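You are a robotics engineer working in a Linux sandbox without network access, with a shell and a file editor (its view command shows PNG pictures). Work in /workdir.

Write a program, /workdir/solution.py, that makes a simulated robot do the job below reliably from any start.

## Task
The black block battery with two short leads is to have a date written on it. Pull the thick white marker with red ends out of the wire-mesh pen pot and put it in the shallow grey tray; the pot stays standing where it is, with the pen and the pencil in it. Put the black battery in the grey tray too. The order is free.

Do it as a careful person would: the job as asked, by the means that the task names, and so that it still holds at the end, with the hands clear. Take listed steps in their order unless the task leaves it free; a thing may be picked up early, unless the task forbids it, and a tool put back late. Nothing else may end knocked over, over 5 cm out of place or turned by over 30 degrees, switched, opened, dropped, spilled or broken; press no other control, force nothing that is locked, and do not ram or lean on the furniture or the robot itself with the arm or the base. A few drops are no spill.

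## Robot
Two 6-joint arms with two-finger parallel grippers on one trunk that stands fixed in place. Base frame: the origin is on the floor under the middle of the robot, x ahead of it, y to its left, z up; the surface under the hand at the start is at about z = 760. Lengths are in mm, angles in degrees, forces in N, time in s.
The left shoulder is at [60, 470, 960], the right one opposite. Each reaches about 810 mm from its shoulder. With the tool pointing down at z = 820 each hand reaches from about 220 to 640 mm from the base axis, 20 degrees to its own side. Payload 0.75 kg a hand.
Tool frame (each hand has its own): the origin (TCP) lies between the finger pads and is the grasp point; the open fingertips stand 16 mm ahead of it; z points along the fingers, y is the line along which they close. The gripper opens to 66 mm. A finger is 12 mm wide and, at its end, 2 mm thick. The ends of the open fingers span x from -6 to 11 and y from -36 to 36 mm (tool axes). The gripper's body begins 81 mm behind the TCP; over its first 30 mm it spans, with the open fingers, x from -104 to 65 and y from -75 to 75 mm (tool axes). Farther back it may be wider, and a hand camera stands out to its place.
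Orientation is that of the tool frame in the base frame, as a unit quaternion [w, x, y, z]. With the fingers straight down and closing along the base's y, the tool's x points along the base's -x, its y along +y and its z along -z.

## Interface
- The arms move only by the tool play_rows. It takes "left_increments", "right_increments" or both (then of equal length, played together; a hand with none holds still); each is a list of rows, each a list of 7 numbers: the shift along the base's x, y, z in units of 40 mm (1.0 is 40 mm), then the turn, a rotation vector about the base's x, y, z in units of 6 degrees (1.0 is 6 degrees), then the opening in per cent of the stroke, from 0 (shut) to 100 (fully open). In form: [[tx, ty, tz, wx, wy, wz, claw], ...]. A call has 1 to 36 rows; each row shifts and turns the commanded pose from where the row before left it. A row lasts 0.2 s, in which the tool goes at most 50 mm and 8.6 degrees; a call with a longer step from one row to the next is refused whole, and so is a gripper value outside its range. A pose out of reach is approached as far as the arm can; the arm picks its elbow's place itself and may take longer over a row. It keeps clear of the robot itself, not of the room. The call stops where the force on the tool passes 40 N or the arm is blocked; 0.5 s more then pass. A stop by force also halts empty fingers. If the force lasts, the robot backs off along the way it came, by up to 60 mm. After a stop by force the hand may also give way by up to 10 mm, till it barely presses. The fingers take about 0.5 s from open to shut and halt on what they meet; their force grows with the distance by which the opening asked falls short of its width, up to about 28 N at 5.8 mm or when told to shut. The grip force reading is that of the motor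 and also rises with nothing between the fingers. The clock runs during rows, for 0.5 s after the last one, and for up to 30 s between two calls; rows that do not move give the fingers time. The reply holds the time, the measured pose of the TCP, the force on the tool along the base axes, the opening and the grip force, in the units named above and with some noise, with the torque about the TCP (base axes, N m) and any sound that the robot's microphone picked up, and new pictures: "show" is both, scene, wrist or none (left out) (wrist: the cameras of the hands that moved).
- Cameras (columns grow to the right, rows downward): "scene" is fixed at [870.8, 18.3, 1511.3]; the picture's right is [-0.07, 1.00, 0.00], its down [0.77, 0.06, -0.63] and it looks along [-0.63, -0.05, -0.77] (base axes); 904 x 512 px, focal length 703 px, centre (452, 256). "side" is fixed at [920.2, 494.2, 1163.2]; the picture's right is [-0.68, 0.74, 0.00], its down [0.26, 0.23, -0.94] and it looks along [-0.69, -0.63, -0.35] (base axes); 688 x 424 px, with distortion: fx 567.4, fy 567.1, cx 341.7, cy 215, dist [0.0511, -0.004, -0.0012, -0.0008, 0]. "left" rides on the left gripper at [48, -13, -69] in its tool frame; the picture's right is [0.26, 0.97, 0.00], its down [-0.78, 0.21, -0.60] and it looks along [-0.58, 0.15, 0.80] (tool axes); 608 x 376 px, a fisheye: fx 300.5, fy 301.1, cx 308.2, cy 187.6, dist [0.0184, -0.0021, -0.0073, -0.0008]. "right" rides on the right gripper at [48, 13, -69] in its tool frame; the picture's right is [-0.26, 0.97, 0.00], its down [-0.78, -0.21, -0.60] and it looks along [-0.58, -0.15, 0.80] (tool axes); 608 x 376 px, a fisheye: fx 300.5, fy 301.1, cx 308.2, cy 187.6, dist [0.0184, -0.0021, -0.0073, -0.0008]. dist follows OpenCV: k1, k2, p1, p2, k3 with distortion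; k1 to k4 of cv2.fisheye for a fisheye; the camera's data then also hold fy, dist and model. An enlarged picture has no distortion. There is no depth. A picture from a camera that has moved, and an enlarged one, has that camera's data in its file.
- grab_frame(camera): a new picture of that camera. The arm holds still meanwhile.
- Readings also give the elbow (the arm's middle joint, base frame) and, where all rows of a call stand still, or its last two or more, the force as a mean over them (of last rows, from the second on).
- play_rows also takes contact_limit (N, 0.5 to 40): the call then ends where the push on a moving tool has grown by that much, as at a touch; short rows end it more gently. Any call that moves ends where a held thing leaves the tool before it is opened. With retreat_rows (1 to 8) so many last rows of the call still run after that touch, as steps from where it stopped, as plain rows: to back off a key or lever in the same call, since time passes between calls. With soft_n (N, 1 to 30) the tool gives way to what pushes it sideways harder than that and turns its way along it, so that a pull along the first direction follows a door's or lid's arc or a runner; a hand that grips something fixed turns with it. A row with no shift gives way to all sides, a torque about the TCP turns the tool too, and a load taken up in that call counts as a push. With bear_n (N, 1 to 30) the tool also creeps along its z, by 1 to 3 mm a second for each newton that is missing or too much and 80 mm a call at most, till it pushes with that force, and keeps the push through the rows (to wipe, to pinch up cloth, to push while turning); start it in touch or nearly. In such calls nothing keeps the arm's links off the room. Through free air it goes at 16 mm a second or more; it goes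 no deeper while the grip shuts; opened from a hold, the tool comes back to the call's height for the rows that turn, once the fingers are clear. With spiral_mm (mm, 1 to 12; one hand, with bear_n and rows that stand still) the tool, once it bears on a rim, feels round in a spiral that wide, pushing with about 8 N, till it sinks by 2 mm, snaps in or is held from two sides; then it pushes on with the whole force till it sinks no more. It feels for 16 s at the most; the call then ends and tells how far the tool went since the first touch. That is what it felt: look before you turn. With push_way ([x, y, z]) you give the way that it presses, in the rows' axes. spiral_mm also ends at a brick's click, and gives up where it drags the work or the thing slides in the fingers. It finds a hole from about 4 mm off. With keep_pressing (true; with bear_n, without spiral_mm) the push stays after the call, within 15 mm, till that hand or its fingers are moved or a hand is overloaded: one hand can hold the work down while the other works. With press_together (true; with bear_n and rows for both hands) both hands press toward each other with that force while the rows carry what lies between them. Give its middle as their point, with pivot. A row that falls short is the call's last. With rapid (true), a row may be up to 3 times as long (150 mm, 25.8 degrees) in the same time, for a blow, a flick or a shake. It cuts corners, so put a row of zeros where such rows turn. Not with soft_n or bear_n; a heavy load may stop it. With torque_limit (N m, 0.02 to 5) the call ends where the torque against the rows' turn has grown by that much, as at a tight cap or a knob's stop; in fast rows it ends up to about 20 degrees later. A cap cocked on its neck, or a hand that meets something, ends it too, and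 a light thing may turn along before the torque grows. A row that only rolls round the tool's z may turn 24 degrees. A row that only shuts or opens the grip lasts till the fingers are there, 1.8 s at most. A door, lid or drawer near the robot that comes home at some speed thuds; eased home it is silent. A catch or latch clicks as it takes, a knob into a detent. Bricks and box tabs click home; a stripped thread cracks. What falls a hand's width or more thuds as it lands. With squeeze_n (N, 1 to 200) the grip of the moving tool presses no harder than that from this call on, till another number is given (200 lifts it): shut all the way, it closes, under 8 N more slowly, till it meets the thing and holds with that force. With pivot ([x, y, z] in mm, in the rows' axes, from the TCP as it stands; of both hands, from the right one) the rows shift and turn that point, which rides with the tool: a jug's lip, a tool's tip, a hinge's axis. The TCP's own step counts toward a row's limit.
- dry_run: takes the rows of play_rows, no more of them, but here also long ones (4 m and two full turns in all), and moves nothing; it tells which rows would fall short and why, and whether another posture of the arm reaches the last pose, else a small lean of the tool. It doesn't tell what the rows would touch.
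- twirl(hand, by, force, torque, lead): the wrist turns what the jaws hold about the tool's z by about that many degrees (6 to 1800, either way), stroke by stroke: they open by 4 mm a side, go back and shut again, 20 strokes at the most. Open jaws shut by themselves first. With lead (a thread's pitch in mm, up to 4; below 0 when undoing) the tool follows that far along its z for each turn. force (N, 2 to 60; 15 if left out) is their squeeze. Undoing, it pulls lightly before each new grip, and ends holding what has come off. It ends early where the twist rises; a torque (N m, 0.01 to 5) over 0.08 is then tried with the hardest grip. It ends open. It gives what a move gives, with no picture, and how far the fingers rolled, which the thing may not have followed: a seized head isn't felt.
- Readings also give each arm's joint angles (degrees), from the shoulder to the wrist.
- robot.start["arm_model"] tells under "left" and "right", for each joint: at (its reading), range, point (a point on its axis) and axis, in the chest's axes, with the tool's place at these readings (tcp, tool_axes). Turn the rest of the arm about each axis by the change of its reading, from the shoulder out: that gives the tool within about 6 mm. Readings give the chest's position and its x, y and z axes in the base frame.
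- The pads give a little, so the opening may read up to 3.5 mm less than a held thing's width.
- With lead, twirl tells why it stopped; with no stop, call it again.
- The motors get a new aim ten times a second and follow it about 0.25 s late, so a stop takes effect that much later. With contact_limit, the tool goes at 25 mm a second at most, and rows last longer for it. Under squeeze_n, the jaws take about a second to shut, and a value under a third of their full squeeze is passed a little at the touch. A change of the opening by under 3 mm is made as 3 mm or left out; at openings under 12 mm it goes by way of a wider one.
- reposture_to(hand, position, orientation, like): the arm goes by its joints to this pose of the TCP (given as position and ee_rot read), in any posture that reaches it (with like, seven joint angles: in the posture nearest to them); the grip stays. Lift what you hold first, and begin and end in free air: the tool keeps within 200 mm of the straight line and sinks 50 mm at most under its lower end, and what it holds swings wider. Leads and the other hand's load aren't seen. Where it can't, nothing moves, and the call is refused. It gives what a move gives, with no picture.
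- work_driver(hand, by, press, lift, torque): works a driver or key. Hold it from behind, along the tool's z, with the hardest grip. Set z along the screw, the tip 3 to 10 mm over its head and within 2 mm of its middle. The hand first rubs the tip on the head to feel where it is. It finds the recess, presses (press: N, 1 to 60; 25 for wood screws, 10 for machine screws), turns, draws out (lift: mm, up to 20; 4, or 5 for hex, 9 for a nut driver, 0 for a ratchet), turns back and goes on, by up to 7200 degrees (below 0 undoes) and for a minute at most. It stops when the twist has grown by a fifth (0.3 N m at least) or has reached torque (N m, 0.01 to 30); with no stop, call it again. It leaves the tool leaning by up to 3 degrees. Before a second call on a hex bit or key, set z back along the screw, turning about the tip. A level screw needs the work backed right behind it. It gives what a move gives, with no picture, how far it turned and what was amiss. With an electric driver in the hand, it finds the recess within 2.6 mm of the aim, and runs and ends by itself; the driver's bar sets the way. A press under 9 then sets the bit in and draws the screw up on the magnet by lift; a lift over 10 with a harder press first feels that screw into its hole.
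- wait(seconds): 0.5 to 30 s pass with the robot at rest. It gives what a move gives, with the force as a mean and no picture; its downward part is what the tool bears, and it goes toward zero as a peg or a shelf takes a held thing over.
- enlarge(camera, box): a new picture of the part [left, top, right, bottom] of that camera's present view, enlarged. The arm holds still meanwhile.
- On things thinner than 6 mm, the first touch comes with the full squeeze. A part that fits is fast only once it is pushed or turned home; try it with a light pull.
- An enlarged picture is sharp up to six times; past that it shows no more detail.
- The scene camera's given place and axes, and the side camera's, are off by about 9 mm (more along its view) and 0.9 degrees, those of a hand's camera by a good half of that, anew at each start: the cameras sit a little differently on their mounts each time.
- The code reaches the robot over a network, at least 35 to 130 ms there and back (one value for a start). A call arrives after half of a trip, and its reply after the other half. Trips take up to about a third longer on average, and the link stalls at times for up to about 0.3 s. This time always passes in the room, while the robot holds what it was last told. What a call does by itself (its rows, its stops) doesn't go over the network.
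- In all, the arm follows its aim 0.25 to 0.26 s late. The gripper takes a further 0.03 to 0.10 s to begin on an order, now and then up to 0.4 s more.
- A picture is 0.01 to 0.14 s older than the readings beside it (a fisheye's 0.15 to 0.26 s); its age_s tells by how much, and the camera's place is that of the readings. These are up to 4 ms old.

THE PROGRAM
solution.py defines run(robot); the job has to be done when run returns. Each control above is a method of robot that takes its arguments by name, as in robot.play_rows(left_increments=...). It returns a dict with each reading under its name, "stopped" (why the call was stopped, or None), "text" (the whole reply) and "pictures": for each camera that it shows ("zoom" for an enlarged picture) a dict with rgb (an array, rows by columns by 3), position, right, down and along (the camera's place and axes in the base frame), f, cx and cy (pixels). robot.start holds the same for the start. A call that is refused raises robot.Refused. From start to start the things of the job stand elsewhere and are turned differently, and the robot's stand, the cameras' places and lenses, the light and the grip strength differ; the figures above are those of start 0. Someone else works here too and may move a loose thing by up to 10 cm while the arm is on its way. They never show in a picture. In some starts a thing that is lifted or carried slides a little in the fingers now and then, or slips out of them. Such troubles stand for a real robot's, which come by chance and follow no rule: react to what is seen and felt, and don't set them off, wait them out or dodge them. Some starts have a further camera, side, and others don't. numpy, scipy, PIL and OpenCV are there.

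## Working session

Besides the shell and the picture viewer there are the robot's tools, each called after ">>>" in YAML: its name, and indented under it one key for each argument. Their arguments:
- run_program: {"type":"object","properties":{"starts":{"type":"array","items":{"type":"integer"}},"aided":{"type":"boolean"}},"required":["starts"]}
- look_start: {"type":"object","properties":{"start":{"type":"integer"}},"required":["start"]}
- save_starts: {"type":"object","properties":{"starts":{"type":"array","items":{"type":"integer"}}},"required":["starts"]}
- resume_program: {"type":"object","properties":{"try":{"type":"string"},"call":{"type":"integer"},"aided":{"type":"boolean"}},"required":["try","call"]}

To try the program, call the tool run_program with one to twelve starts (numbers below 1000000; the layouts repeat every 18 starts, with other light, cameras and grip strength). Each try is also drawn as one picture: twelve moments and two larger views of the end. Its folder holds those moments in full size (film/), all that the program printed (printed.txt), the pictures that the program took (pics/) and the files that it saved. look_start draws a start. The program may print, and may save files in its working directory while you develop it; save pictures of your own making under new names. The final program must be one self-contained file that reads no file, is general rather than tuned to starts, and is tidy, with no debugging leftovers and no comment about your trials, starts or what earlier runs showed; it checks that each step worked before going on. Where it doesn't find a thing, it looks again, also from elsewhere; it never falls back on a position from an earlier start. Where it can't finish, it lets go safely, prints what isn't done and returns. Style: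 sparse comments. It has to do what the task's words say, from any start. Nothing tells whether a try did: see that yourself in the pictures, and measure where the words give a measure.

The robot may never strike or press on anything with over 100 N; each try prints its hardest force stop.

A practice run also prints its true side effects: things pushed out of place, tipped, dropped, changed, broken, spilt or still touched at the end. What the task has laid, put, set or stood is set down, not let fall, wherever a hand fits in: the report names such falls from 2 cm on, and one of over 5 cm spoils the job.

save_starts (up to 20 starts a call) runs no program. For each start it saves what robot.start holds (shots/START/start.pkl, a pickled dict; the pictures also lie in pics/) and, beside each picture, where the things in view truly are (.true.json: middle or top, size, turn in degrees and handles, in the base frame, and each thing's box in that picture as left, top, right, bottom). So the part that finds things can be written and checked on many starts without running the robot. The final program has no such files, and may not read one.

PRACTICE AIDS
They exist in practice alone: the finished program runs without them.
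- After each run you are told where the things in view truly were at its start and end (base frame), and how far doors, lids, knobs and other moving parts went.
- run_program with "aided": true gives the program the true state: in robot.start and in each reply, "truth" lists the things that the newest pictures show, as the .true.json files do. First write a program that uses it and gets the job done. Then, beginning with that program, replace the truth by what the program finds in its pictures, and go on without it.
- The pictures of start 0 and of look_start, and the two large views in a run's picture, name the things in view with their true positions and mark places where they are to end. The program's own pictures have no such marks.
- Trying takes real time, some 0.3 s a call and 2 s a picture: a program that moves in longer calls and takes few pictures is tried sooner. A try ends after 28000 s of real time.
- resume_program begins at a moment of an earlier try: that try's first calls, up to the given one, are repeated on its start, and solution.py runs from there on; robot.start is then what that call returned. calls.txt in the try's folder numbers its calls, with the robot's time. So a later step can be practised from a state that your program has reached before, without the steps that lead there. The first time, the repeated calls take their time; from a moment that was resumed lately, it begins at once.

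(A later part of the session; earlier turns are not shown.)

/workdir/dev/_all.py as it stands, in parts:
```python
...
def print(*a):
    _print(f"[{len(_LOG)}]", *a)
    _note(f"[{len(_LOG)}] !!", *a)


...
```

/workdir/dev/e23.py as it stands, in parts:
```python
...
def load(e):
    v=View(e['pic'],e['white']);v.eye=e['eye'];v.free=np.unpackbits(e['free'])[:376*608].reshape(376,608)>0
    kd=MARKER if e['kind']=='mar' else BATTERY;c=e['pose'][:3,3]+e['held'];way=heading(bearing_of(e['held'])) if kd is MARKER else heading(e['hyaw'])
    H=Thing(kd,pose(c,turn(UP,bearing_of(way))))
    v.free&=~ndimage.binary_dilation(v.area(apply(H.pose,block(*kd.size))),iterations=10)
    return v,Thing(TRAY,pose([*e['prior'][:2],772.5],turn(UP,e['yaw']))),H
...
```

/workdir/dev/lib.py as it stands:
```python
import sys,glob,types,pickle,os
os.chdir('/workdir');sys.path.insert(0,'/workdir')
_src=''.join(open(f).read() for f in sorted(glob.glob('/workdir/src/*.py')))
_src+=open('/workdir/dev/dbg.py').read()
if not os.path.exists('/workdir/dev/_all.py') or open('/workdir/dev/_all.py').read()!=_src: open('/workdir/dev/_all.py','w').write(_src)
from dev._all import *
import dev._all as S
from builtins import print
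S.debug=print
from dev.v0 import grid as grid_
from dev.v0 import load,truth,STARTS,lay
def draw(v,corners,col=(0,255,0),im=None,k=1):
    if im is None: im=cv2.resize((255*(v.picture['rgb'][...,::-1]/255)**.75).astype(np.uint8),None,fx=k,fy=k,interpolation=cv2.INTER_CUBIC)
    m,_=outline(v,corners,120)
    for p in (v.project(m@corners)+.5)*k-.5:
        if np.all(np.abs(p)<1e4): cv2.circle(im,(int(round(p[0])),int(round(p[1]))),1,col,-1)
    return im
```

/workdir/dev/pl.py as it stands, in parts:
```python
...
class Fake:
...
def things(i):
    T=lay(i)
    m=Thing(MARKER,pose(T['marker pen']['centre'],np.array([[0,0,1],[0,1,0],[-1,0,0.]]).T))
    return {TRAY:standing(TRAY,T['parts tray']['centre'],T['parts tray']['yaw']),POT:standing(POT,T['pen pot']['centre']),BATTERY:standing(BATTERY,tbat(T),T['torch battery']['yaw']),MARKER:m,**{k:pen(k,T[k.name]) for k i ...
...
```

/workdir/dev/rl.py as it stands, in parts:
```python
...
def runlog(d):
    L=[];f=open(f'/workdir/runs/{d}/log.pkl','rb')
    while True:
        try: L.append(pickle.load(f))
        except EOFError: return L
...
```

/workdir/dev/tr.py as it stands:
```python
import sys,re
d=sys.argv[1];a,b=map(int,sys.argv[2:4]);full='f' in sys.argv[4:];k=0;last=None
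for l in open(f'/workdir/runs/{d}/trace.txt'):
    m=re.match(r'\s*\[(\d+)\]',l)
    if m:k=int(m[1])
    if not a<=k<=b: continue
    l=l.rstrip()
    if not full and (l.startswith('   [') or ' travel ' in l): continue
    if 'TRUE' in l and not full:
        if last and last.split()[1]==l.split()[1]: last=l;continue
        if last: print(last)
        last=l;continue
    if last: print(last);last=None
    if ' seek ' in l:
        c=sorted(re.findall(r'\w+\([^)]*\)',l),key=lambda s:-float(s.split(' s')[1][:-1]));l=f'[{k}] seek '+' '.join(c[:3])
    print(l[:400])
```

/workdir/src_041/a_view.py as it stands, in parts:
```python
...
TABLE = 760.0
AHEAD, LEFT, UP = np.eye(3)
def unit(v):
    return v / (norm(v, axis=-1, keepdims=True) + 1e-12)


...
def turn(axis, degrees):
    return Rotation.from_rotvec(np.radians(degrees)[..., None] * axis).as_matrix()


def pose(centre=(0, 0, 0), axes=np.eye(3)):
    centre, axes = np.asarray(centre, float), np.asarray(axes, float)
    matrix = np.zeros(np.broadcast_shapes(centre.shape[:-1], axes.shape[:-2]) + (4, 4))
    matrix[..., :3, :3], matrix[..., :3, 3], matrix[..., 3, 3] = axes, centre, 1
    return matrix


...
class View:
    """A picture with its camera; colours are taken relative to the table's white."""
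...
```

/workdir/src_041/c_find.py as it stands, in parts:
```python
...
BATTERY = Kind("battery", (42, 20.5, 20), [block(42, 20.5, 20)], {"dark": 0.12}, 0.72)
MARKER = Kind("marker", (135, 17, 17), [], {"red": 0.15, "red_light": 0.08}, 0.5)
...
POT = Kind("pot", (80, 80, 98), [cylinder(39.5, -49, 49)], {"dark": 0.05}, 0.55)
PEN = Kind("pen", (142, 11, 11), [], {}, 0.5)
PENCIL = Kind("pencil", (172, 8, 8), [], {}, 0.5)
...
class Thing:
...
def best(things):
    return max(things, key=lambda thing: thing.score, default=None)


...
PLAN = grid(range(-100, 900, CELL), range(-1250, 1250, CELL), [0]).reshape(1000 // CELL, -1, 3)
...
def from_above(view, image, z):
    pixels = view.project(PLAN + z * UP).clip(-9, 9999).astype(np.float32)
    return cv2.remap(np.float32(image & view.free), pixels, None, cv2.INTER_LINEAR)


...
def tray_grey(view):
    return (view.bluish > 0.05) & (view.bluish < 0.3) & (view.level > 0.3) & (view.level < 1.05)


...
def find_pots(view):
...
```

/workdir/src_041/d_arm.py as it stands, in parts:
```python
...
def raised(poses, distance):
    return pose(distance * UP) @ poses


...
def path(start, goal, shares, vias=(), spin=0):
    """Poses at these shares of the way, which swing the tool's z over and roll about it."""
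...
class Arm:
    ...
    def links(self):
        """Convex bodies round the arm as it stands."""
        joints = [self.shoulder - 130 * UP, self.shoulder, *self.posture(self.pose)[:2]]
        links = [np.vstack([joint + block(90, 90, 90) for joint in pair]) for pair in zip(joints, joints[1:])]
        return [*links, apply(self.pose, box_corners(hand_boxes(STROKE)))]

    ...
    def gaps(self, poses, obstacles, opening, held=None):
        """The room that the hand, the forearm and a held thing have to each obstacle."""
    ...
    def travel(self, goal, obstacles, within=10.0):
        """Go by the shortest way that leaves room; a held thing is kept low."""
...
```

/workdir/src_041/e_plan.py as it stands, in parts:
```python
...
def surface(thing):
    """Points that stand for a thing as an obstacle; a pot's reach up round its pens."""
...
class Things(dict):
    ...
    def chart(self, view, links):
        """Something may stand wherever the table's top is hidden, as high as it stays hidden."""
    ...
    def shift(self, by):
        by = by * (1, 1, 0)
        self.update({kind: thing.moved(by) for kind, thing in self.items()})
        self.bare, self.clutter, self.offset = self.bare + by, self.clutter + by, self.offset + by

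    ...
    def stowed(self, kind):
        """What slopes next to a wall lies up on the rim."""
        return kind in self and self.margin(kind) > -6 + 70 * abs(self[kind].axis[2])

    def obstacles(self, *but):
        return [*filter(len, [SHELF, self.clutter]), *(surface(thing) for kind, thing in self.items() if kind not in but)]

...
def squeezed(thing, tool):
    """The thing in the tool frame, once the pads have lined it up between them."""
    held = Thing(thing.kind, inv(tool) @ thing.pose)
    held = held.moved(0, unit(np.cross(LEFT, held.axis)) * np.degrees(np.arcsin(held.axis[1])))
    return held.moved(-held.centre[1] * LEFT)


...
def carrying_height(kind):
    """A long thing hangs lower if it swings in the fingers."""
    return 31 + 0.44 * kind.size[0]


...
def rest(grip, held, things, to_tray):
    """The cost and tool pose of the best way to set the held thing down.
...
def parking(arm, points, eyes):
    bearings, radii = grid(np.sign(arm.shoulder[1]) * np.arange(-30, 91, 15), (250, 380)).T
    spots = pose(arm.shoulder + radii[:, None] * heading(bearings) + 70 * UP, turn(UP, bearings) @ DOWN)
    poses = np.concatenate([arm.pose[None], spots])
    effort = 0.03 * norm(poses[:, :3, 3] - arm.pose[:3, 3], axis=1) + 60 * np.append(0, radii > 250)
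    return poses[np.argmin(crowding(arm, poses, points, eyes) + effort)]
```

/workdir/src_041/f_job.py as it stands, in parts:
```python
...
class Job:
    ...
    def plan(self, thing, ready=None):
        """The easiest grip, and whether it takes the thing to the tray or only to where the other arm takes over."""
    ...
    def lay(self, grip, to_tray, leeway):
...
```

```bash
cd /workdir && cat dev/dbg.py | cut -c1-170; echo ....; cat dev/pl2.py | cut -c1-170 | head -50; echo ....; sed -n 1,40p dev/v0.py | cut -c1-150; ls shots | wc -l
```

```text
# ---- practice only
import pickle as _pickle, time as _time
_LOG = []
_STATE = {}
np.set_printoptions(suppress=True, linewidth=200)


_print = print


def _note(*a):
    with open("trace.txt", "a") as f:
        _print(*a, file=f)


def print(*a):
    _print(f"[{len(_LOG)}]", *a)
    _note(f"[{len(_LOG)}] !!", *a)


def debug(*a):
    _note(f"[{len(_LOG)}]", *a)


def show(t):
    yaw = np.degrees(np.arctan2(t.axis[1], t.axis[0]))
    return f"{t.kind.name}({t.centre[0]:.0f},{t.centre[1]:.0f},{t.centre[2]:.0f} yaw{yaw:.0f} el{np.degrees(np.arcsin(np.clip(t.axis[2], -1, 1))):.0f} s{t.score:.2f})"


def trace(arm, goal):
    r = _STATE.get("last")
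    if r and not r.get("pictures"):
        _note(f"   [{len(_LOG)}] t{r['time']} {arm.side} at", arm.pose[:3, 3].round(1), "err", (arm.pose - goal)[:3, 3].round(1), turn_between(goal, arm.pose).round(1),
              "F", r[arm.side + "_force"], "w", arm.width, "sl", arm.slack(arm.pose).round(), (arm.stopped or "").replace("the force on the tool changed by as much as was


class watched:
    def __init__(self, robot):
        self._robot, self.start, self.Refused = robot, robot.start, robot.Refused
        self._known = {}
        self._keep("start", {}, robot.start)

    def _keep(self, name, args, r):
        slim = {k: v for k, v in r.items() if k != "pictures"}
        slim["pictures"] = {c: {k: v for k, v in p.items() if k != "rgb"} for c, p in r.get("pictures", {}).items()}
        with open("log.pkl", "ab") as f:
            _pickle.dump((name, args, slim), f)
        _STATE["last"] = r
        if "left_gripper_width" in r:
            _STATE["read"] = r
        _STATE.setdefault("seed", int(r["pictures"]["scene"]["position"][0] * 10) if name == "start" else 0)
        truth = r.get("truth") or []
        for t in truth.get("things", []) if isinstance(truth, dict) else truth:
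            if t["name"] in ("torch battery", "marker pen", "pen pot", "parts tray") and "centre" in t:
                c = np.array(t["centre"])
                if norm(c - self._known.get(t["name"], 0)) > 2:
                    self._known[t["name"]] = c
                    _note(f"      TRUE {t['name']}", c, "yaw", t.get("yaw"), "tilt", t.get("tilt"))

    def __getattr__(self, name):
        def call(**args):
            if _MODE == "slip" and name == "play_rows":
                args = _inject(args)
            r = getattr(self._robot, name)(**args)
            _LOG.append(name)
            self._keep(name, args, r)
            return r
        return call


def _inject(args):
    key = [k for k in args if k.endswith("increments")][0]
    side, rows, last = key.split("_")[0], args[key], _STATE["read"]
    rng = np.random.default_rng(abs(_STATE["seed"]))
    lo, hi, n = (12, 18, rng.integers(2, 11)) if rng.random() < 0.3 else (19, 24, rng.integers(1, 12))
    if _STATE.get("slipped") or len(rows) < 2 or "bear_n" in args or not (rows[0][6] == 0 and lo < last[side + "_gripper_width"] < hi):
        return args
    _STATE["n"] = _STATE.get("n", 0) + 1 + (len(rows) > 7)
    if _STATE["n"] >= n * (1 if lo < 15 else 0.6):
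        cut = int(rng.random() * len(rows)) + 1
        _STATE["slipped"] = True
        _note("INJECT", lo, n, cut, len(rows))
        return {key: rows[:cut] + [[0] * 6 + [55]] * 4 + [[0] * 7] * 4}
    return args
....
# offline: plans and carrying paths with the chart from a run's scene picture
from rl import *
from pl import things as true_things, Fake
import time
S.debug=lambda *a:0
def run(d):
    L=runlog(d);i=int(d.split('start')[1]);p=lay(i%18)['pen pot'];R=turn(UP,p['yaw']+90)
    c=np.array(p['centre'])*(1,1,0)+R@[150,320,0];torch=c+np.concatenate([cylinder(15,z,z+15) for z in (775,805,837)])
    k=[k for k,l in enumerate(L) if l[0]=='grab_frame' and 'scene' in l[2]['pictures']][-1]
    J=Job(Fake(i%18));v=View(pic(d,L,k));last=[l[2] for l in L[:k] if 'left_position' in l[2]][-1]
    for a in J.arms: a.note(last)
    th=true_things(i%18);t=true_at(L,k,'parts tray');th[TRAY]=standing(TRAY,t['centre'],t['yaw'])
    pot=best(find_pots(v));sh=(pot.centre-p['centre'])*(1,1,0);sh*=norm(sh)<60
    J.things.update(th);J.things.shift(sh);J.things.chart(v,[l for a in J.arms for l in a.links()]);J.things.shift(-sh)
    top=J.things.clutter[J.things.clutter[:,2]>845]
    print('---',d,i%18,'points',len(J.things.clutter),'torch',apart(top,c).min().round())
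    for kd in (BATTERY,BATTERY,BATTERY,MARKER):
        if J.things.stowed(kd): continue
        t0=time.time();th=J.things[kd];g,pl=J.plan(th);held=squeezed(th,g.pose);arm=g.arm
        cost,goal=rest(g,held,J.things,pl);del J.things[kd];t1=time.time()
        arm.held=held;arm.opening=0;arm.width=kd.size[1]
        arm.pose=pose(-70*unit(g.pose[:3,2]*(1,1,0)))@raised(g.pose,121) if th.upright else raised(g.pose,45);sl0=arm.slack(arm.pose)
        got={};arm.settle=lambda goal,w,step,**c:got.update(c);arm.reposture=lambda g:got.update(vias=(),spin='REPOSTURE')
        up=raised(goal,carrying_height(kd));arm.travel(up,J.things.obstacles())
        P=path(arm.pose,up,np.linspace(0,1,120),got['vias'],got['spin'] if got['spin']!='REPOSTURE' else 0)
        obs=[torch,surface(J.things[POT]),surface(J.things[TRAY]),SHELF]
        print('  ',kd.name[:3],arm.side[0],'T' if pl else 'R','c',round(g.cost),round(cost),'sl',sl0.round(),arm.slack(goal).round(),'len',norm(np.diff(P[:,:3,3],axis=0),
        J.things[kd]=Thing(kd,goal@held.pose);arm.held=None
for d in sys.argv[1:]: run(d)
....
import sys,os,pickle,numpy as np,cv2
sys.path.insert(0,'/workdir')
from mont import load,grid
from tr import truth
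STARTS=sorted(int(d) for d in os.listdir('/workdir/shots'))
def lay(i):
    T=truth(i)
    if i<18 or i>1000: return T
    T0=truth(i%18); T0.update(T); return T0
class V0:
    def __init__(s,p):
        s.p=p;s.rgb=p['rgb'].astype(np.float32);s.eye=np.array(p['position'],float);s.axes=np.array([p['right'],p['down'],p['along']],float)
    def project(s,X):
        p=s.p;c=(np.asarray(X,float)-s.eye)@s.axes.T
        x,y,z=c[...,0],c[...,1],c[...,2];d=p.get('dist')
        if p.get('model')=='fisheye':
            r=np.hypot(x,y)+1e-9;t=np.arctan2(r,z);t2=np.minimum(t,1.3)**2
            k=t*(1+t2*(d[0]+t2*(d[1]+t2*(d[2]+t2*d[3]))))/r;u,v=x*k,y*k
        else:
            z=np.maximum(z,1e-3);u,v=x/z,y/z
            if d is not None:
                r2=np.minimum(u*u+v*v,1.5);k=1+r2*(d[0]+r2*(d[1]+r2*d[4]))
                u,v=u*k+2*d[2]*u*v+d[3]*(r2+2*u*u),v*k+d[2]*(r2+2*v*v)+2*d[3]*u*v
        return np.stack([p['cx']+p['f']*u,p['cy']+p.get('fy',p['f'])*v],-1)
    def ortho(s,z,x0=150,x1=800,y0=-450,y1=500,st=2):
        X,Y=np.meshgrid(np.arange(x0,x1,st),np.arange(y0,y1,st),indexing='ij')
        m=s.project(np.stack([X,Y,np.full(X.shape,z)],-1)).astype(np.float32)
        return cv2.remap(s.rgb,m[...,0],m[...,1],1)
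118
```

```bash
cd /workdir && cat dev/rl.py | cut -c1-200; echo ....; sed -n 1,25p dev/pl.py | cut -c1-220; ls -d runs/03[5-9]_* runs/040_* | wc -l; ls runs/03[5-9]_*/log.pkl runs/040_*/log.pkl 2>/dev/null | sed 's#/log.pkl##; s#runs/##' | tr '\n' ' '; sed -n 326,333p solution.py
```

```text
from lib import *
import json,glob
def runlog(d):
    L=[];f=open(f'/workdir/runs/{d}/log.pkl','rb')
    while True:
        try: L.append(pickle.load(f))
        except EOFError: return L
def pic(d,L,k,c=None):
    P=L[k][2]['pictures'];c=c or list(P)[0];p=dict(P[c]);n=sum(c in l[2]['pictures'] for l in L[:k]);p['rgb']=cv2.imread(sorted(glob.glob(f'/workdir/runs/{d}/pics/*_{c}.png'))[n])[...,::-1].copy();ret
def overlay(v,things,w=600):
    im=np.uint8(255*np.clip(v.picture['rgb']/v.white.mean()*.8,0,1)**.8)[...,::-1].copy();im[~v.free]//=2;im[~v.free,0]+=60
    k=w/im.shape[1];im=cv2.resize(im,None,fx=k,fy=k,interpolation=cv2.INTER_AREA)
    for t,col in zip(things,[(0,255,0),(0,0,255),(255,0,0),(0,255,255)]*5):
      for part in t.kind.parts or ([red_end(apply(inv(t.pose),v.eye[None])[0],*e) for e in (CAP,PLUG)] if t.kind is MARKER else []):
        c=apply(t.pose,part);m,_=outline(v,c,50)
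        for p in (v.project(m@c)+.5)*k-.5:
            if np.abs(p).max()<1e4: cv2.circle(im,(int(round(p[0])),int(round(p[1]))),1,col,-1)
    return im
import re
class FakeRobot:
    Refused=RuntimeError
    def __init__(s,d):
        s.d=d;s.L=runlog(d);s.start=s.reply(0)
    def reply(s,k):
        r=dict(s.L[k][2]);r['pictures']={c:pic(s.d,s.L,k,c) for c in r['pictures']};return r
    def play_rows(s,**a): return s.reply(s.k)
def looks(d,side=None):
    """replays the hand pictures of a run: yields call, arm, view"""
    R=FakeRobot(d);arms={s:Arm(R,s) for s in('left','right')};S.trace=lambda *a:0;dbg=S.debug
    for k,l in enumerate(R.L):
        if l[0]=='play_rows' and l[2]['pictures']:
            c=list(l[2]['pictures'])[0]
            if side and c!=side: continue
            R.k=k;S.debug=lambda *a:0;v=arms[c].look();S.debug=dbg;yield k,arms[c],v
def true_at(L,k,name):
    out=None
    for l in L[:k+1]:
        t=l[2].get('truth') or []
        for x in (t.get('things',[]) if isinstance(t,dict) else t):
            if x['name']==name and 'centre' in x: out=x
    return out
def cache(pat='*'):
    for f in sorted(glob.glob(f'/workdir/dev/hc/{pat}.pkl')):
        for e in pickle.load(open(f,'rb')):
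            v=View(e['picture'],e['white'],e['shift']);v.free=np.unpackbits(e['free'])[:v.free.size].reshape(v.free.shape)>0
            yield e,v
....
from lib import *
import time
from e1 import tbat
class Fake:
    Refused=RuntimeError
    def __init__(s,i): s.start=load(i)
def pen(k,t):
    ax=turn(UP,t['yaw'])@np.array([np.cos(np.radians(t['tilt'])),0,np.sin(np.radians(t['tilt']))]);return stick(k,t['centre']-ax*k.size[0]/2,ax)
def things(i):
    T=lay(i)
    m=Thing(MARKER,pose(T['marker pen']['centre'],np.array([[0,0,1],[0,1,0],[-1,0,0.]]).T))
    return {TRAY:standing(TRAY,T['parts tray']['centre'],T['parts tray']['yaw']),POT:standing(POT,T['pen pot']['centre']),BATTERY:standing(BATTERY,tbat(T),T['torch battery']['yaw']),MARKER:m,**{k:pen(k,T[k.name]) for k i
def bare(i):
    T=lay(i);c=np.array(T['pen pot']['centre'])*(1,1,0);P=grid(range(-152,60,16),range(-400,400,16),[0])@turn(UP,T['pen pot']['yaw']+90).T+c
    th=things(i);return P[(apart(P,c)>85)&(np.abs(apply(inv(th[TRAY].pose),P)[:,:2])>(145,120)).any(1)&(apart(P,th[BATTERY].centre)>60)]
if __name__=='__main__':
  for i in map(int,sys.argv[1:]):
    J=Job(Fake(i));J.things=things(i);J.bare=bare(i);print('---',i)
    for k in (BATTERY,BATTERY,BATTERY,MARKER):
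        if J.stowed(k): continue
        t0=time.time();th=J.things[k];g,pl=J.plan(th);held=squeezed(th,g.pose)
        c,goal=J.rest(g,held,pl);J.things[k]=Thing(k,goal@held.pose)
        print('     ',k.name,'gaps',g.arm.gaps(g.pose[None],obstacles_round(th,J.things),48).ravel().round(),'sl',g.arm.slack(g.pose).round(),'-> ',show(J.things[k]),'in',inside(J.things[TRAY],J.things[k].pose,k).round()
27
036_start151986 036_start734112 037_start151986 038_start151986 039_start151986 040_start366180 040_start434980 040_start512793 040_start519893 040_start573635 040_start638212 040_start697916 040_start784030 040_start916493 040_start96045     return thing.moved(0, unit(np.cross(top, UP)) * np.degrees(np.arccos(min(top[2], 1))))


CELL = 4
PLAN = grid(range(-100, 900, CELL), range(-1250, 1250, CELL), [0]).reshape(1000 // CELL, -1, 3)
STENCIL = grid(*[range(-140, 141, CELL)] * 2, [0]).reshape(280 // CELL + 1, -1, 3)
```

```bash
cd /workdir && cat > dev/edge0.py <<'E'
# where the table's near edge lies, from the scene pictures; the hull of its white top
from rl import *
S.debug=lambda *a:0
def jpic(f):
    p=json.load(open(f[:-4]+'.json'));p['rgb']=cv2.imread(f)[...,::-1].copy();return p
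if __name__=='__main__':
  ims=[]
  for d in sorted(glob.glob('runs/04[12]_start*')):
    i=int(d.split('start')[1])%18;p=lay(i)['pen pot'];R=turn(UP,p['yaw']+90);c=np.array(p['centre'])*(1,1,0)
    v=View(jpic(sorted(glob.glob(d+'/pics/*_scene.png'))[0]))
    pot=best(find_pots(v));sh=(pot.centre-c)*(1,1,0);sh*=norm(sh)<60
    white=(v.level>0.7)&~((v.bluish>0.08)&tray_grey(v));top=from_above(v,white,TABLE)>0.5
    lab,n=ndimage.label(ndimage.binary_opening(top,iterations=3));big=lab==1+np.argmax(np.bincount(lab.ravel())[1:])
    loc=(PLAN[big]-sh-c)@R
    print(d[-12:],i,'pot',c[:2],'edge',[round(loc[(np.abs(loc[:,1]-y)<20),0].min()) for y in(-200,-100,0,100,200) if (np.abs(loc[:,1]-y)<20).any()],'parts',n)
    im=np.uint8(np.dstack([top*90+big*100]*3));hull=cv2.convexHull(np.argwhere(big)[:,::-1].astype(np.int32));cv2.polylines(im,[hull],True,(0,0,255),1);ims.append(im)
  cv2.imwrite('v/hulls.png',np.vstack([np.hstack(ims[k:k+3]) for k in range(0,18,3)]))
E
cd dev && python edge0.py
```

```text
_start107078 14 pot [ 420. -100.] edge [-96, -192, -208, -208, -208] parts 9
_start189131 5 pot [ 420. -100.] edge [-205, -209, -209, -213, 15] parts 4
_start592156 10 pot [520.   0.] edge [-211, -211, -211, -211, -211] parts 1
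_start647833 13 pot [420. -50.] edge [-204, -204, -200, -44, -12] parts 4
_start708438 12 pot [470.   0.] edge [-213, -213, -213, -217, -217] parts 4
_start755587 1 pot [520.   0.] edge [-214, -214, -214, -214, -214] parts 5
_start946583 17 pot [470. -50.] edge [-210, -210, -210, -210, -210] parts 2
_start961910 8 pot [ 470. -100.] edge [-208, -208, -208, -208, -212] parts 6
_start969536 2 pot [470. -50.] edge [-211, -211, -211, -211, -211] parts 4
_start169450 16 pot [520.   0.] edge [-201, -205, -205, -205, -29] parts 1
_start451199 11 pot [420.   0.] edge [-211, -215, -215, -211, -215] parts 2
_start540004 4 pot [ 420. -100.] edge [-205, -209, -205, -189, -209] parts 3
_start613476 0 pot [470. -50.] edge [-202, -202, -202, -202, -202] parts 1
_start630006 6 pot [470.   0.] edge [-215, -215, -191, -211, -211] parts 2
_start700833 3 pot [470. -50.] edge [-203, -207, -191, -207, 21] parts 7
_start720009 9 pot [509. 651.] edge [-209, -209, -209, -209, -39] parts 3
_start810015 15 pot [ 420. -100.] edge [-217, -213, -213, -153, -213] parts 3
_start845179 7 pot [470.  50.] edge [-210, -210, -210, -210, -206] parts 2
```

View /workdir/v/hulls.png

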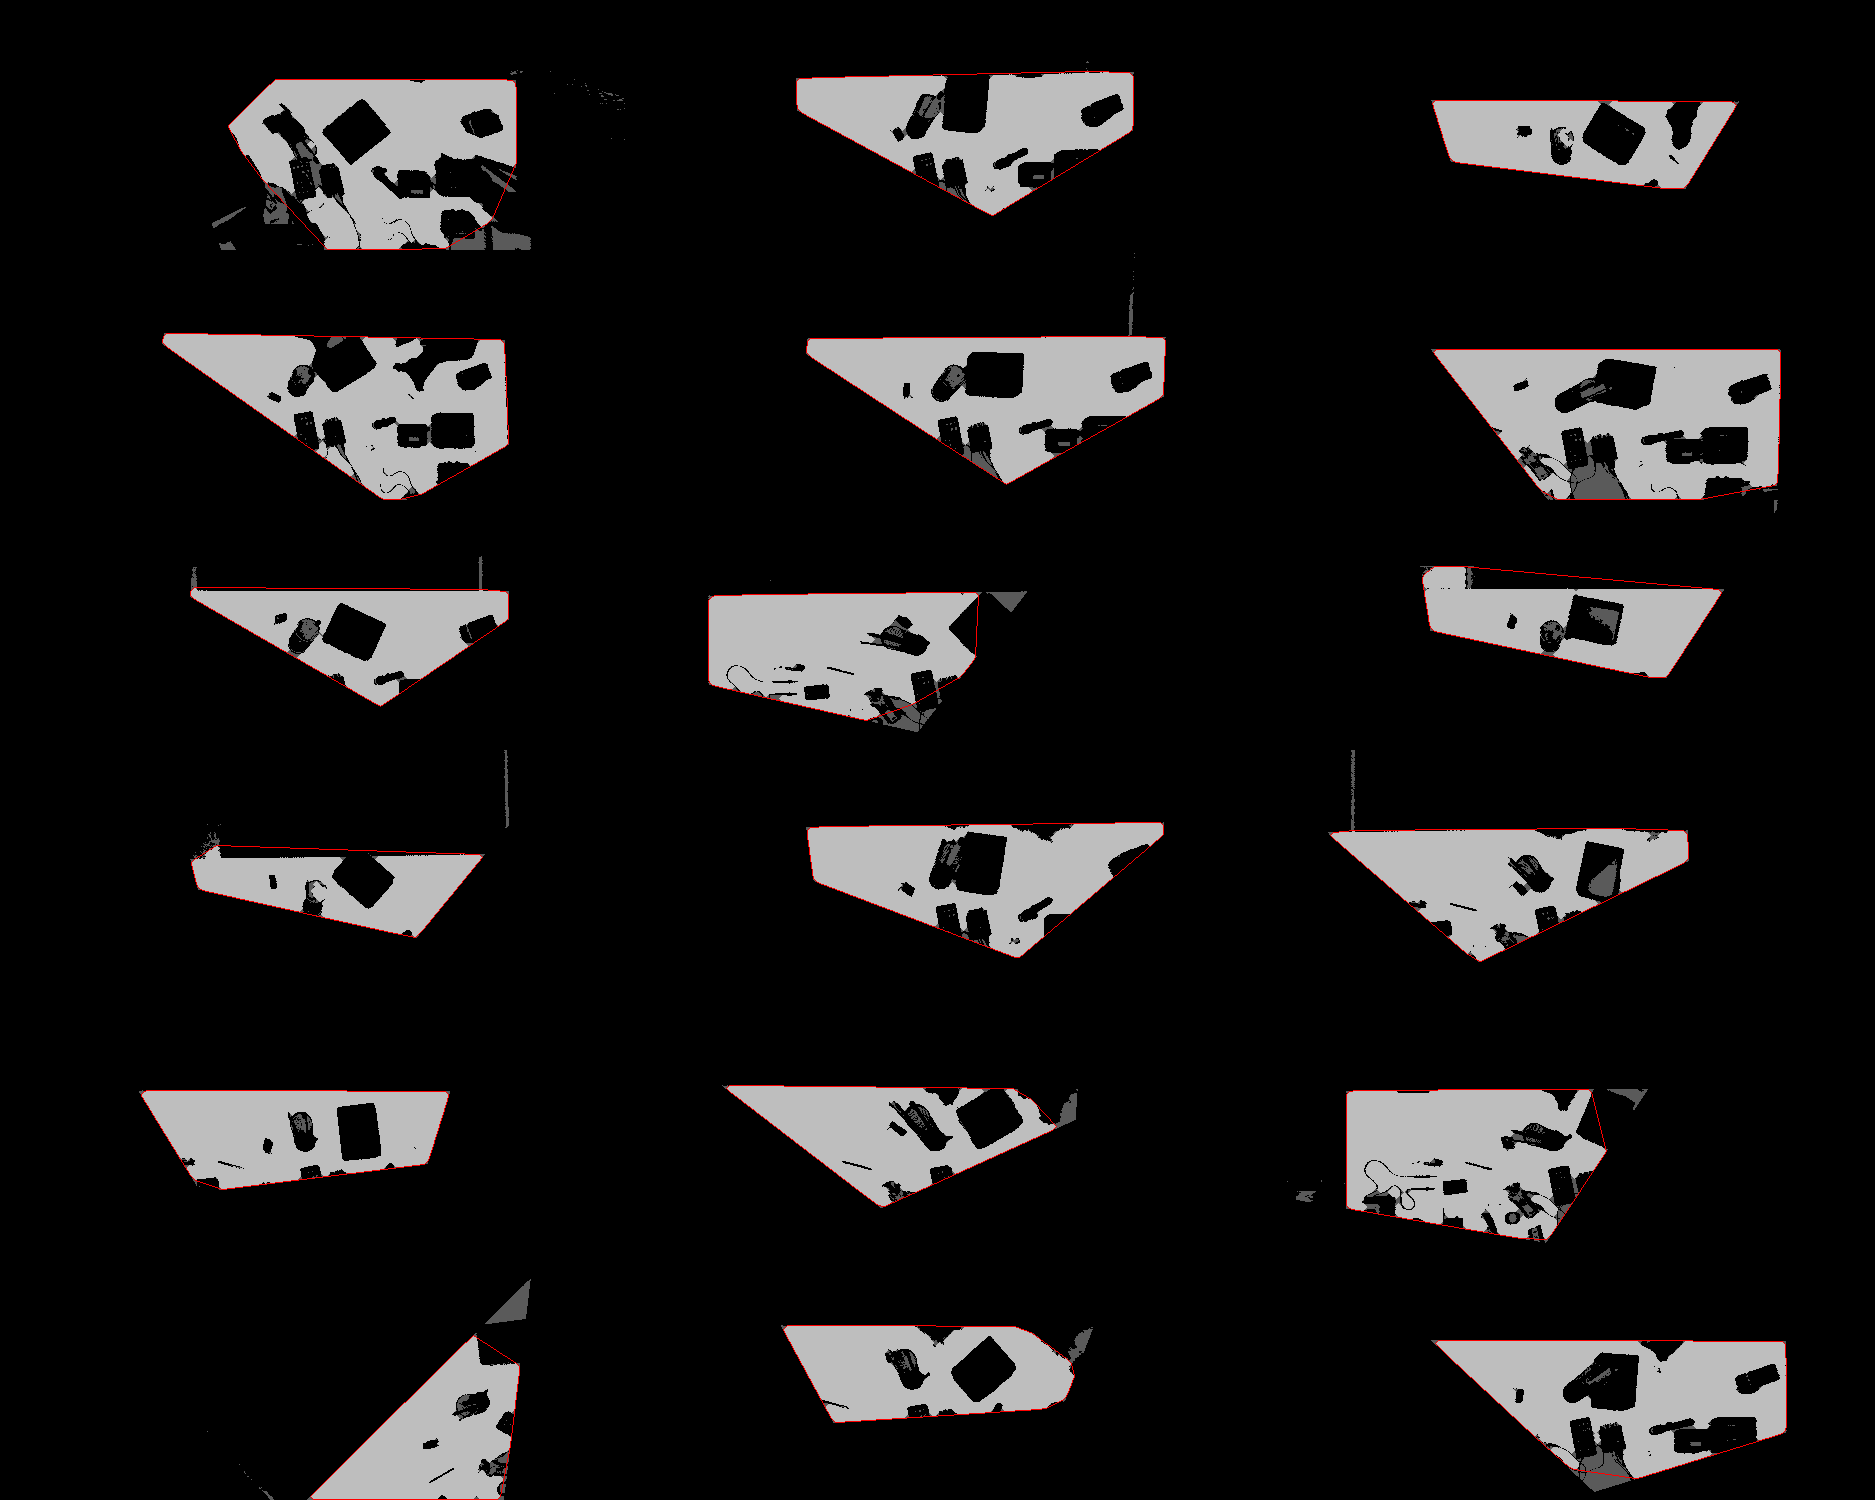

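```bash
cd /workdir && cat > dev/edge1.py <<'E'
# offline: how near the table's edge the carrying paths go
from edge0 import *
from pl import things as true_things, Fake
import time,inspect
def run(d):
    i=int(d.split('start')[1]);p=lay(i%18)['pen pot'];R=turn(UP,p['yaw']+90);c=np.array(p['centre'])*(1,1,0)
    inset=lambda P:((P-c)@R)[...,0]+210
    v=View(jpic(sorted(glob.glob(d+'/pics/*_scene.png'))[1]))
    J=Job(Fake(i%18));th=true_things(i%18)
    for a in J.arms: a.pose=parking(a,np.array([t.centre for t in th.values()]),J.eyes)
    pot=best(find_pots(v));sh=(pot.centre-p['centre'])*(1,1,0);sh*=norm(sh)<60
    J.things.update(th);J.things.shift(sh);J.things.chart(v,[l for a in J.arms for l in a.links()]);J.things.shift(-sh)
    out=[]
    for kd in (BATTERY,BATTERY,BATTERY,MARKER):
        if J.things.stowed(kd): continue
        th=J.things[kd];g,pl=J.plan(th);held=squeezed(th,g.pose);arm=g.arm
        cost,goal=rest(g,held,J.things,pl);del J.things[kd]
        arm.held=held;arm.opening=0;arm.width=kd.size[1]
        arm.pose=pose(-70*unit(g.pose[:3,2]*(1,1,0)))@raised(g.pose,121) if th.upright else raised(g.pose,carrying_height(kd)-5)
        got={};arm.settle=lambda goal,w,step,**c:got.update(c);arm.reposture=lambda g:got.update(vias=(),spin=0,rep=1)
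        up=raised(goal,carrying_height(kd))
        arm.travel(up,J.things) if 'things' in inspect.signature(arm.travel).parameters else arm.travel(up,J.things.obstacles())
        P=path(arm.pose,up,np.linspace(0,1,120),got['vias'],got['spin']);H=(P@held.pose)[:,:3,3]
        gp=arm.gaps(P,[surface(J.things[k]) for k in (POT,PEN,PENCIL)],kd.size[1],held)
        out.append(f"{kd.name[:3]} {arm.side[0]}{'T' if pl else 'R'}{'!' if 'rep' in got else ''} c{g.cost:.0f}+{cost:.0f} in {inset(H[0]):.0f}/{inset(H).min():.0f}/{inset(H[-1]):.0f} len{norm(np.diff(H,axis=0),axis=1).sum():.0f} z{H[:,2].max()-770:.0f} gap{gp.min():.0f}")
        J.things[kd]=Thing(kd,goal@held.pose);arm.held=None
    print(f'{i%18:2}',' | '.join(out),flush=True)
for d in sorted(glob.glob('runs/04[12]_start*'),key=lambda d:int(d.split('start')[1])%18): run(d)
E
cd dev && time python edge1.py | tee edge_before.txt
```

```text
 0 bat rR c0+0 in 233/-14/59 len447 z49 gap17 | bat lT c0+11 in 59/59/208 len218 z53 gap29 | mar lT c25+23 in 188/176/176 len185 z182 gap32
 1 bat rR c2+0 in 146/16/48 len274 z49 gap26 | bat lT c0+11 in 48/48/157 len253 z53 gap32 | mar lT c24+24 in 188/117/117 len178 z182 gap32
 2 bat rT c7+17 in 134/35/97 len354 z109 gap29 | mar lT c26+12 in 188/152/152 len163 z182 gap31
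 3 bat rR c0+0 in 215/-28/47 len477 z107 gap30 | bat lT c0+9 in 47/47/144 len164 z53 gap46 | mar lT c31+21 in 200/132/132 len195 z182 gap33
 4 bat rR c45+2 in 243/69/69 len454 z107 gap10 | bat lT c2+11 in 69/69/151 len148 z53 gap69 | mar lT c31+41 in 200/173/173 len206 z182 gap33
 5 bat rT c63+8 in 238/35/151 len539 z110 gap11 | mar lT c39+13 in 200/118/118 len161 z182 gap33
 6 bat rR c12+0 in 176/40/63 len301 z49 gap15 | bat lT c0+11 in 63/63/152 len255 z109 gap36 | mar lT c31+23 in 200/82/107 len251 z182 gap32
 7 bat rR c2+0 in 229/56/56 len281 z49 gap32 | bat lT c0+10 in 56/56/147 len333 z103 gap32 | mar lT c31+26 in 200/168/172 len110 z182 gap20
 8 bat rR c27+2 in 127/6/46 len240 z49 gap29 | bat lT c0+11 in 46/46/145 len177 z53 gap34 | mar lT c31+41 in 200/131/131 len244 z182 gap32
 9 bat lT c19+2 in 192/-18/116 len638 z108 gap31 | mar lT c25+13 in 183/136/136 len179 z182 gap30
10 bat rR c0+0 in 130/43/43 len203 z49 gap38 | bat lT c2+11 in 43/43/144 len259 z53 gap33 | mar lT c24+22 in 188/159/159 len142 z182 gap32
11 bat rR c2+1 in 262/47/47 len398 z49 gap22 | bat lT c0+10 in 47/47/138 len274 z109 gap37 | mar lT c25+36 in 188/139/161 len186 z182 gap23
12 bat rR c11+0 in 209/-32/45 len439 z107 gap27 | bat lT c0+10 in 45/45/140 len220 z53 gap39 | mar lT c27+24 in 188/175/175 len142 z182 gap19
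13 bat rT c27+35 in 261/31/121 len543 z109 gap11 | mar lT c34+42 in 200/136/136 len174 z182 gap33
14 bat rR c29+1 in 185/45/54 len331 z104 gap7 | bat lT c4+11 in 54/54/191 len237 z53 gap47 | mar lT c31+44 in 200/173/173 len171 z182 gap33
15 bat rR c13+0 in 126/13/61 len262 z106 gap5 | bat lT c2+11 in 61/61/152 len231 z53 gap45 | mar lT c31+22 in 200/195/198 len226 z182 gap33
16 bat rR c2+0 in 108/3/57 len245 z49 gap45 | bat lT c0+11 in 57/57/124 len216 z53 gap28 | mar lT c26+23 in 188/78/78 len197 z182 gap31
17 bat lT c42+6 in 123/73/182 len294 z53 gap10 | mar lT c26+14 in 188/133/150 len210 z182 gap31
real	3m3.201s
user	3m1.136s
sys	0m1.373s
```

```bash
cd /workdir && cat > dev/edge2.py <<'E'
# from logs: how near the table's edge a held thing went, call by call
from rl import *
for d in sorted(sum([glob.glob(f'runs/{a}_start*') for a in sys.argv[1:]],[])):
    if not os.path.exists(d+'/log.pkl'): continue
    i=int(d.split('start')[1])%18;p=lay(i)['pen pot'];R=turn(UP,p['yaw']+90);c=np.array(p['centre'])*(1,1,0)
    L=runlog(d[5:]);last=L[0][2];segs=[];on=False
    for name,a,r in L[1:]:
        if name=='play_rows':
            key=[k for k in a if k.endswith('increments')][0];s=key.split('_')[0];rows=np.array(a[key])
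            held=rows[0,6]==0 and 12<last[s+'_gripper_width']<25
            if held:
                P=np.array(last[s+'_position'])+40*np.cumsum(rows[:,:3],0);ins=((P-c)@R)[:,0]+210
                if not on: segs.append([('m' if last[s+'_gripper_width']<19 else 'b')+s[0]])
                if ins.min()<60 and np.ptp(P[:,:2],axis=0).max()>20: segs[-1].append(f'{ins.min():.0f}>{ins[-1]:.0f}')
            on=held
        if 'left_position' in r: last=r
    print(d[5:],i,' | '.join(' '.join(s) for s in segs))
E
cd dev && python edge2.py 040 034 033 032 | head -40
```

```text
032_start31013 17 bl -20>168 | ml
032_start915366 12 br | bl | ml
033_start224 8 ml | br 57>73 | bl
033_start228 12 br 51>51 | bl 23>152 | ml
033_start232 16 br | br | bl | ml
033_start242 8 br 40>108 | br 40>40 | br 47>47 11>50 | ml | bl
033_start244 10 br 12>47 | bl 44>138 | ml
033_start250 16 br -35>53 | bl 57>88 28>28 40>82 | ml 46>46 -13>85 26>26
033_start251 17 br -34>125 | ml
033_start31004 8 br 43>43 11>56 | bl | ml
033_start31013 17 bl | bl | bl 36>175 | ml
033_start915366 12 br | bl | ml
034_start128457 9 bl -2>110 | ml
034_start15 15 br -22>91 | bl | ml
034_start224 8 br 36>36 5>48 | bl 53>113 | ml
034_start27 9 bl 42>113 | ml
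034_start38 2 br 38>95 | ml
034_start9 9 bl 45>114 | bl | bl | ml
040_start366180 6 br | bl | ml
040_start434980 10 br 13>51 | bl 54>170 | ml
040_start512793 9 bl 50>122 | ml
040_start519893 17 bl -6>180 | ml
040_start573635 11 br 55>55 | bl 16>127 | ml
040_start638212 4 br 36>138 | ml
040_start697916 2 br -28>97 | ml
040_start784030 4 br 43>146 | ml
040_start916493 5 br -14>83 | ml
040_start96045 15 br | bl | ml
```

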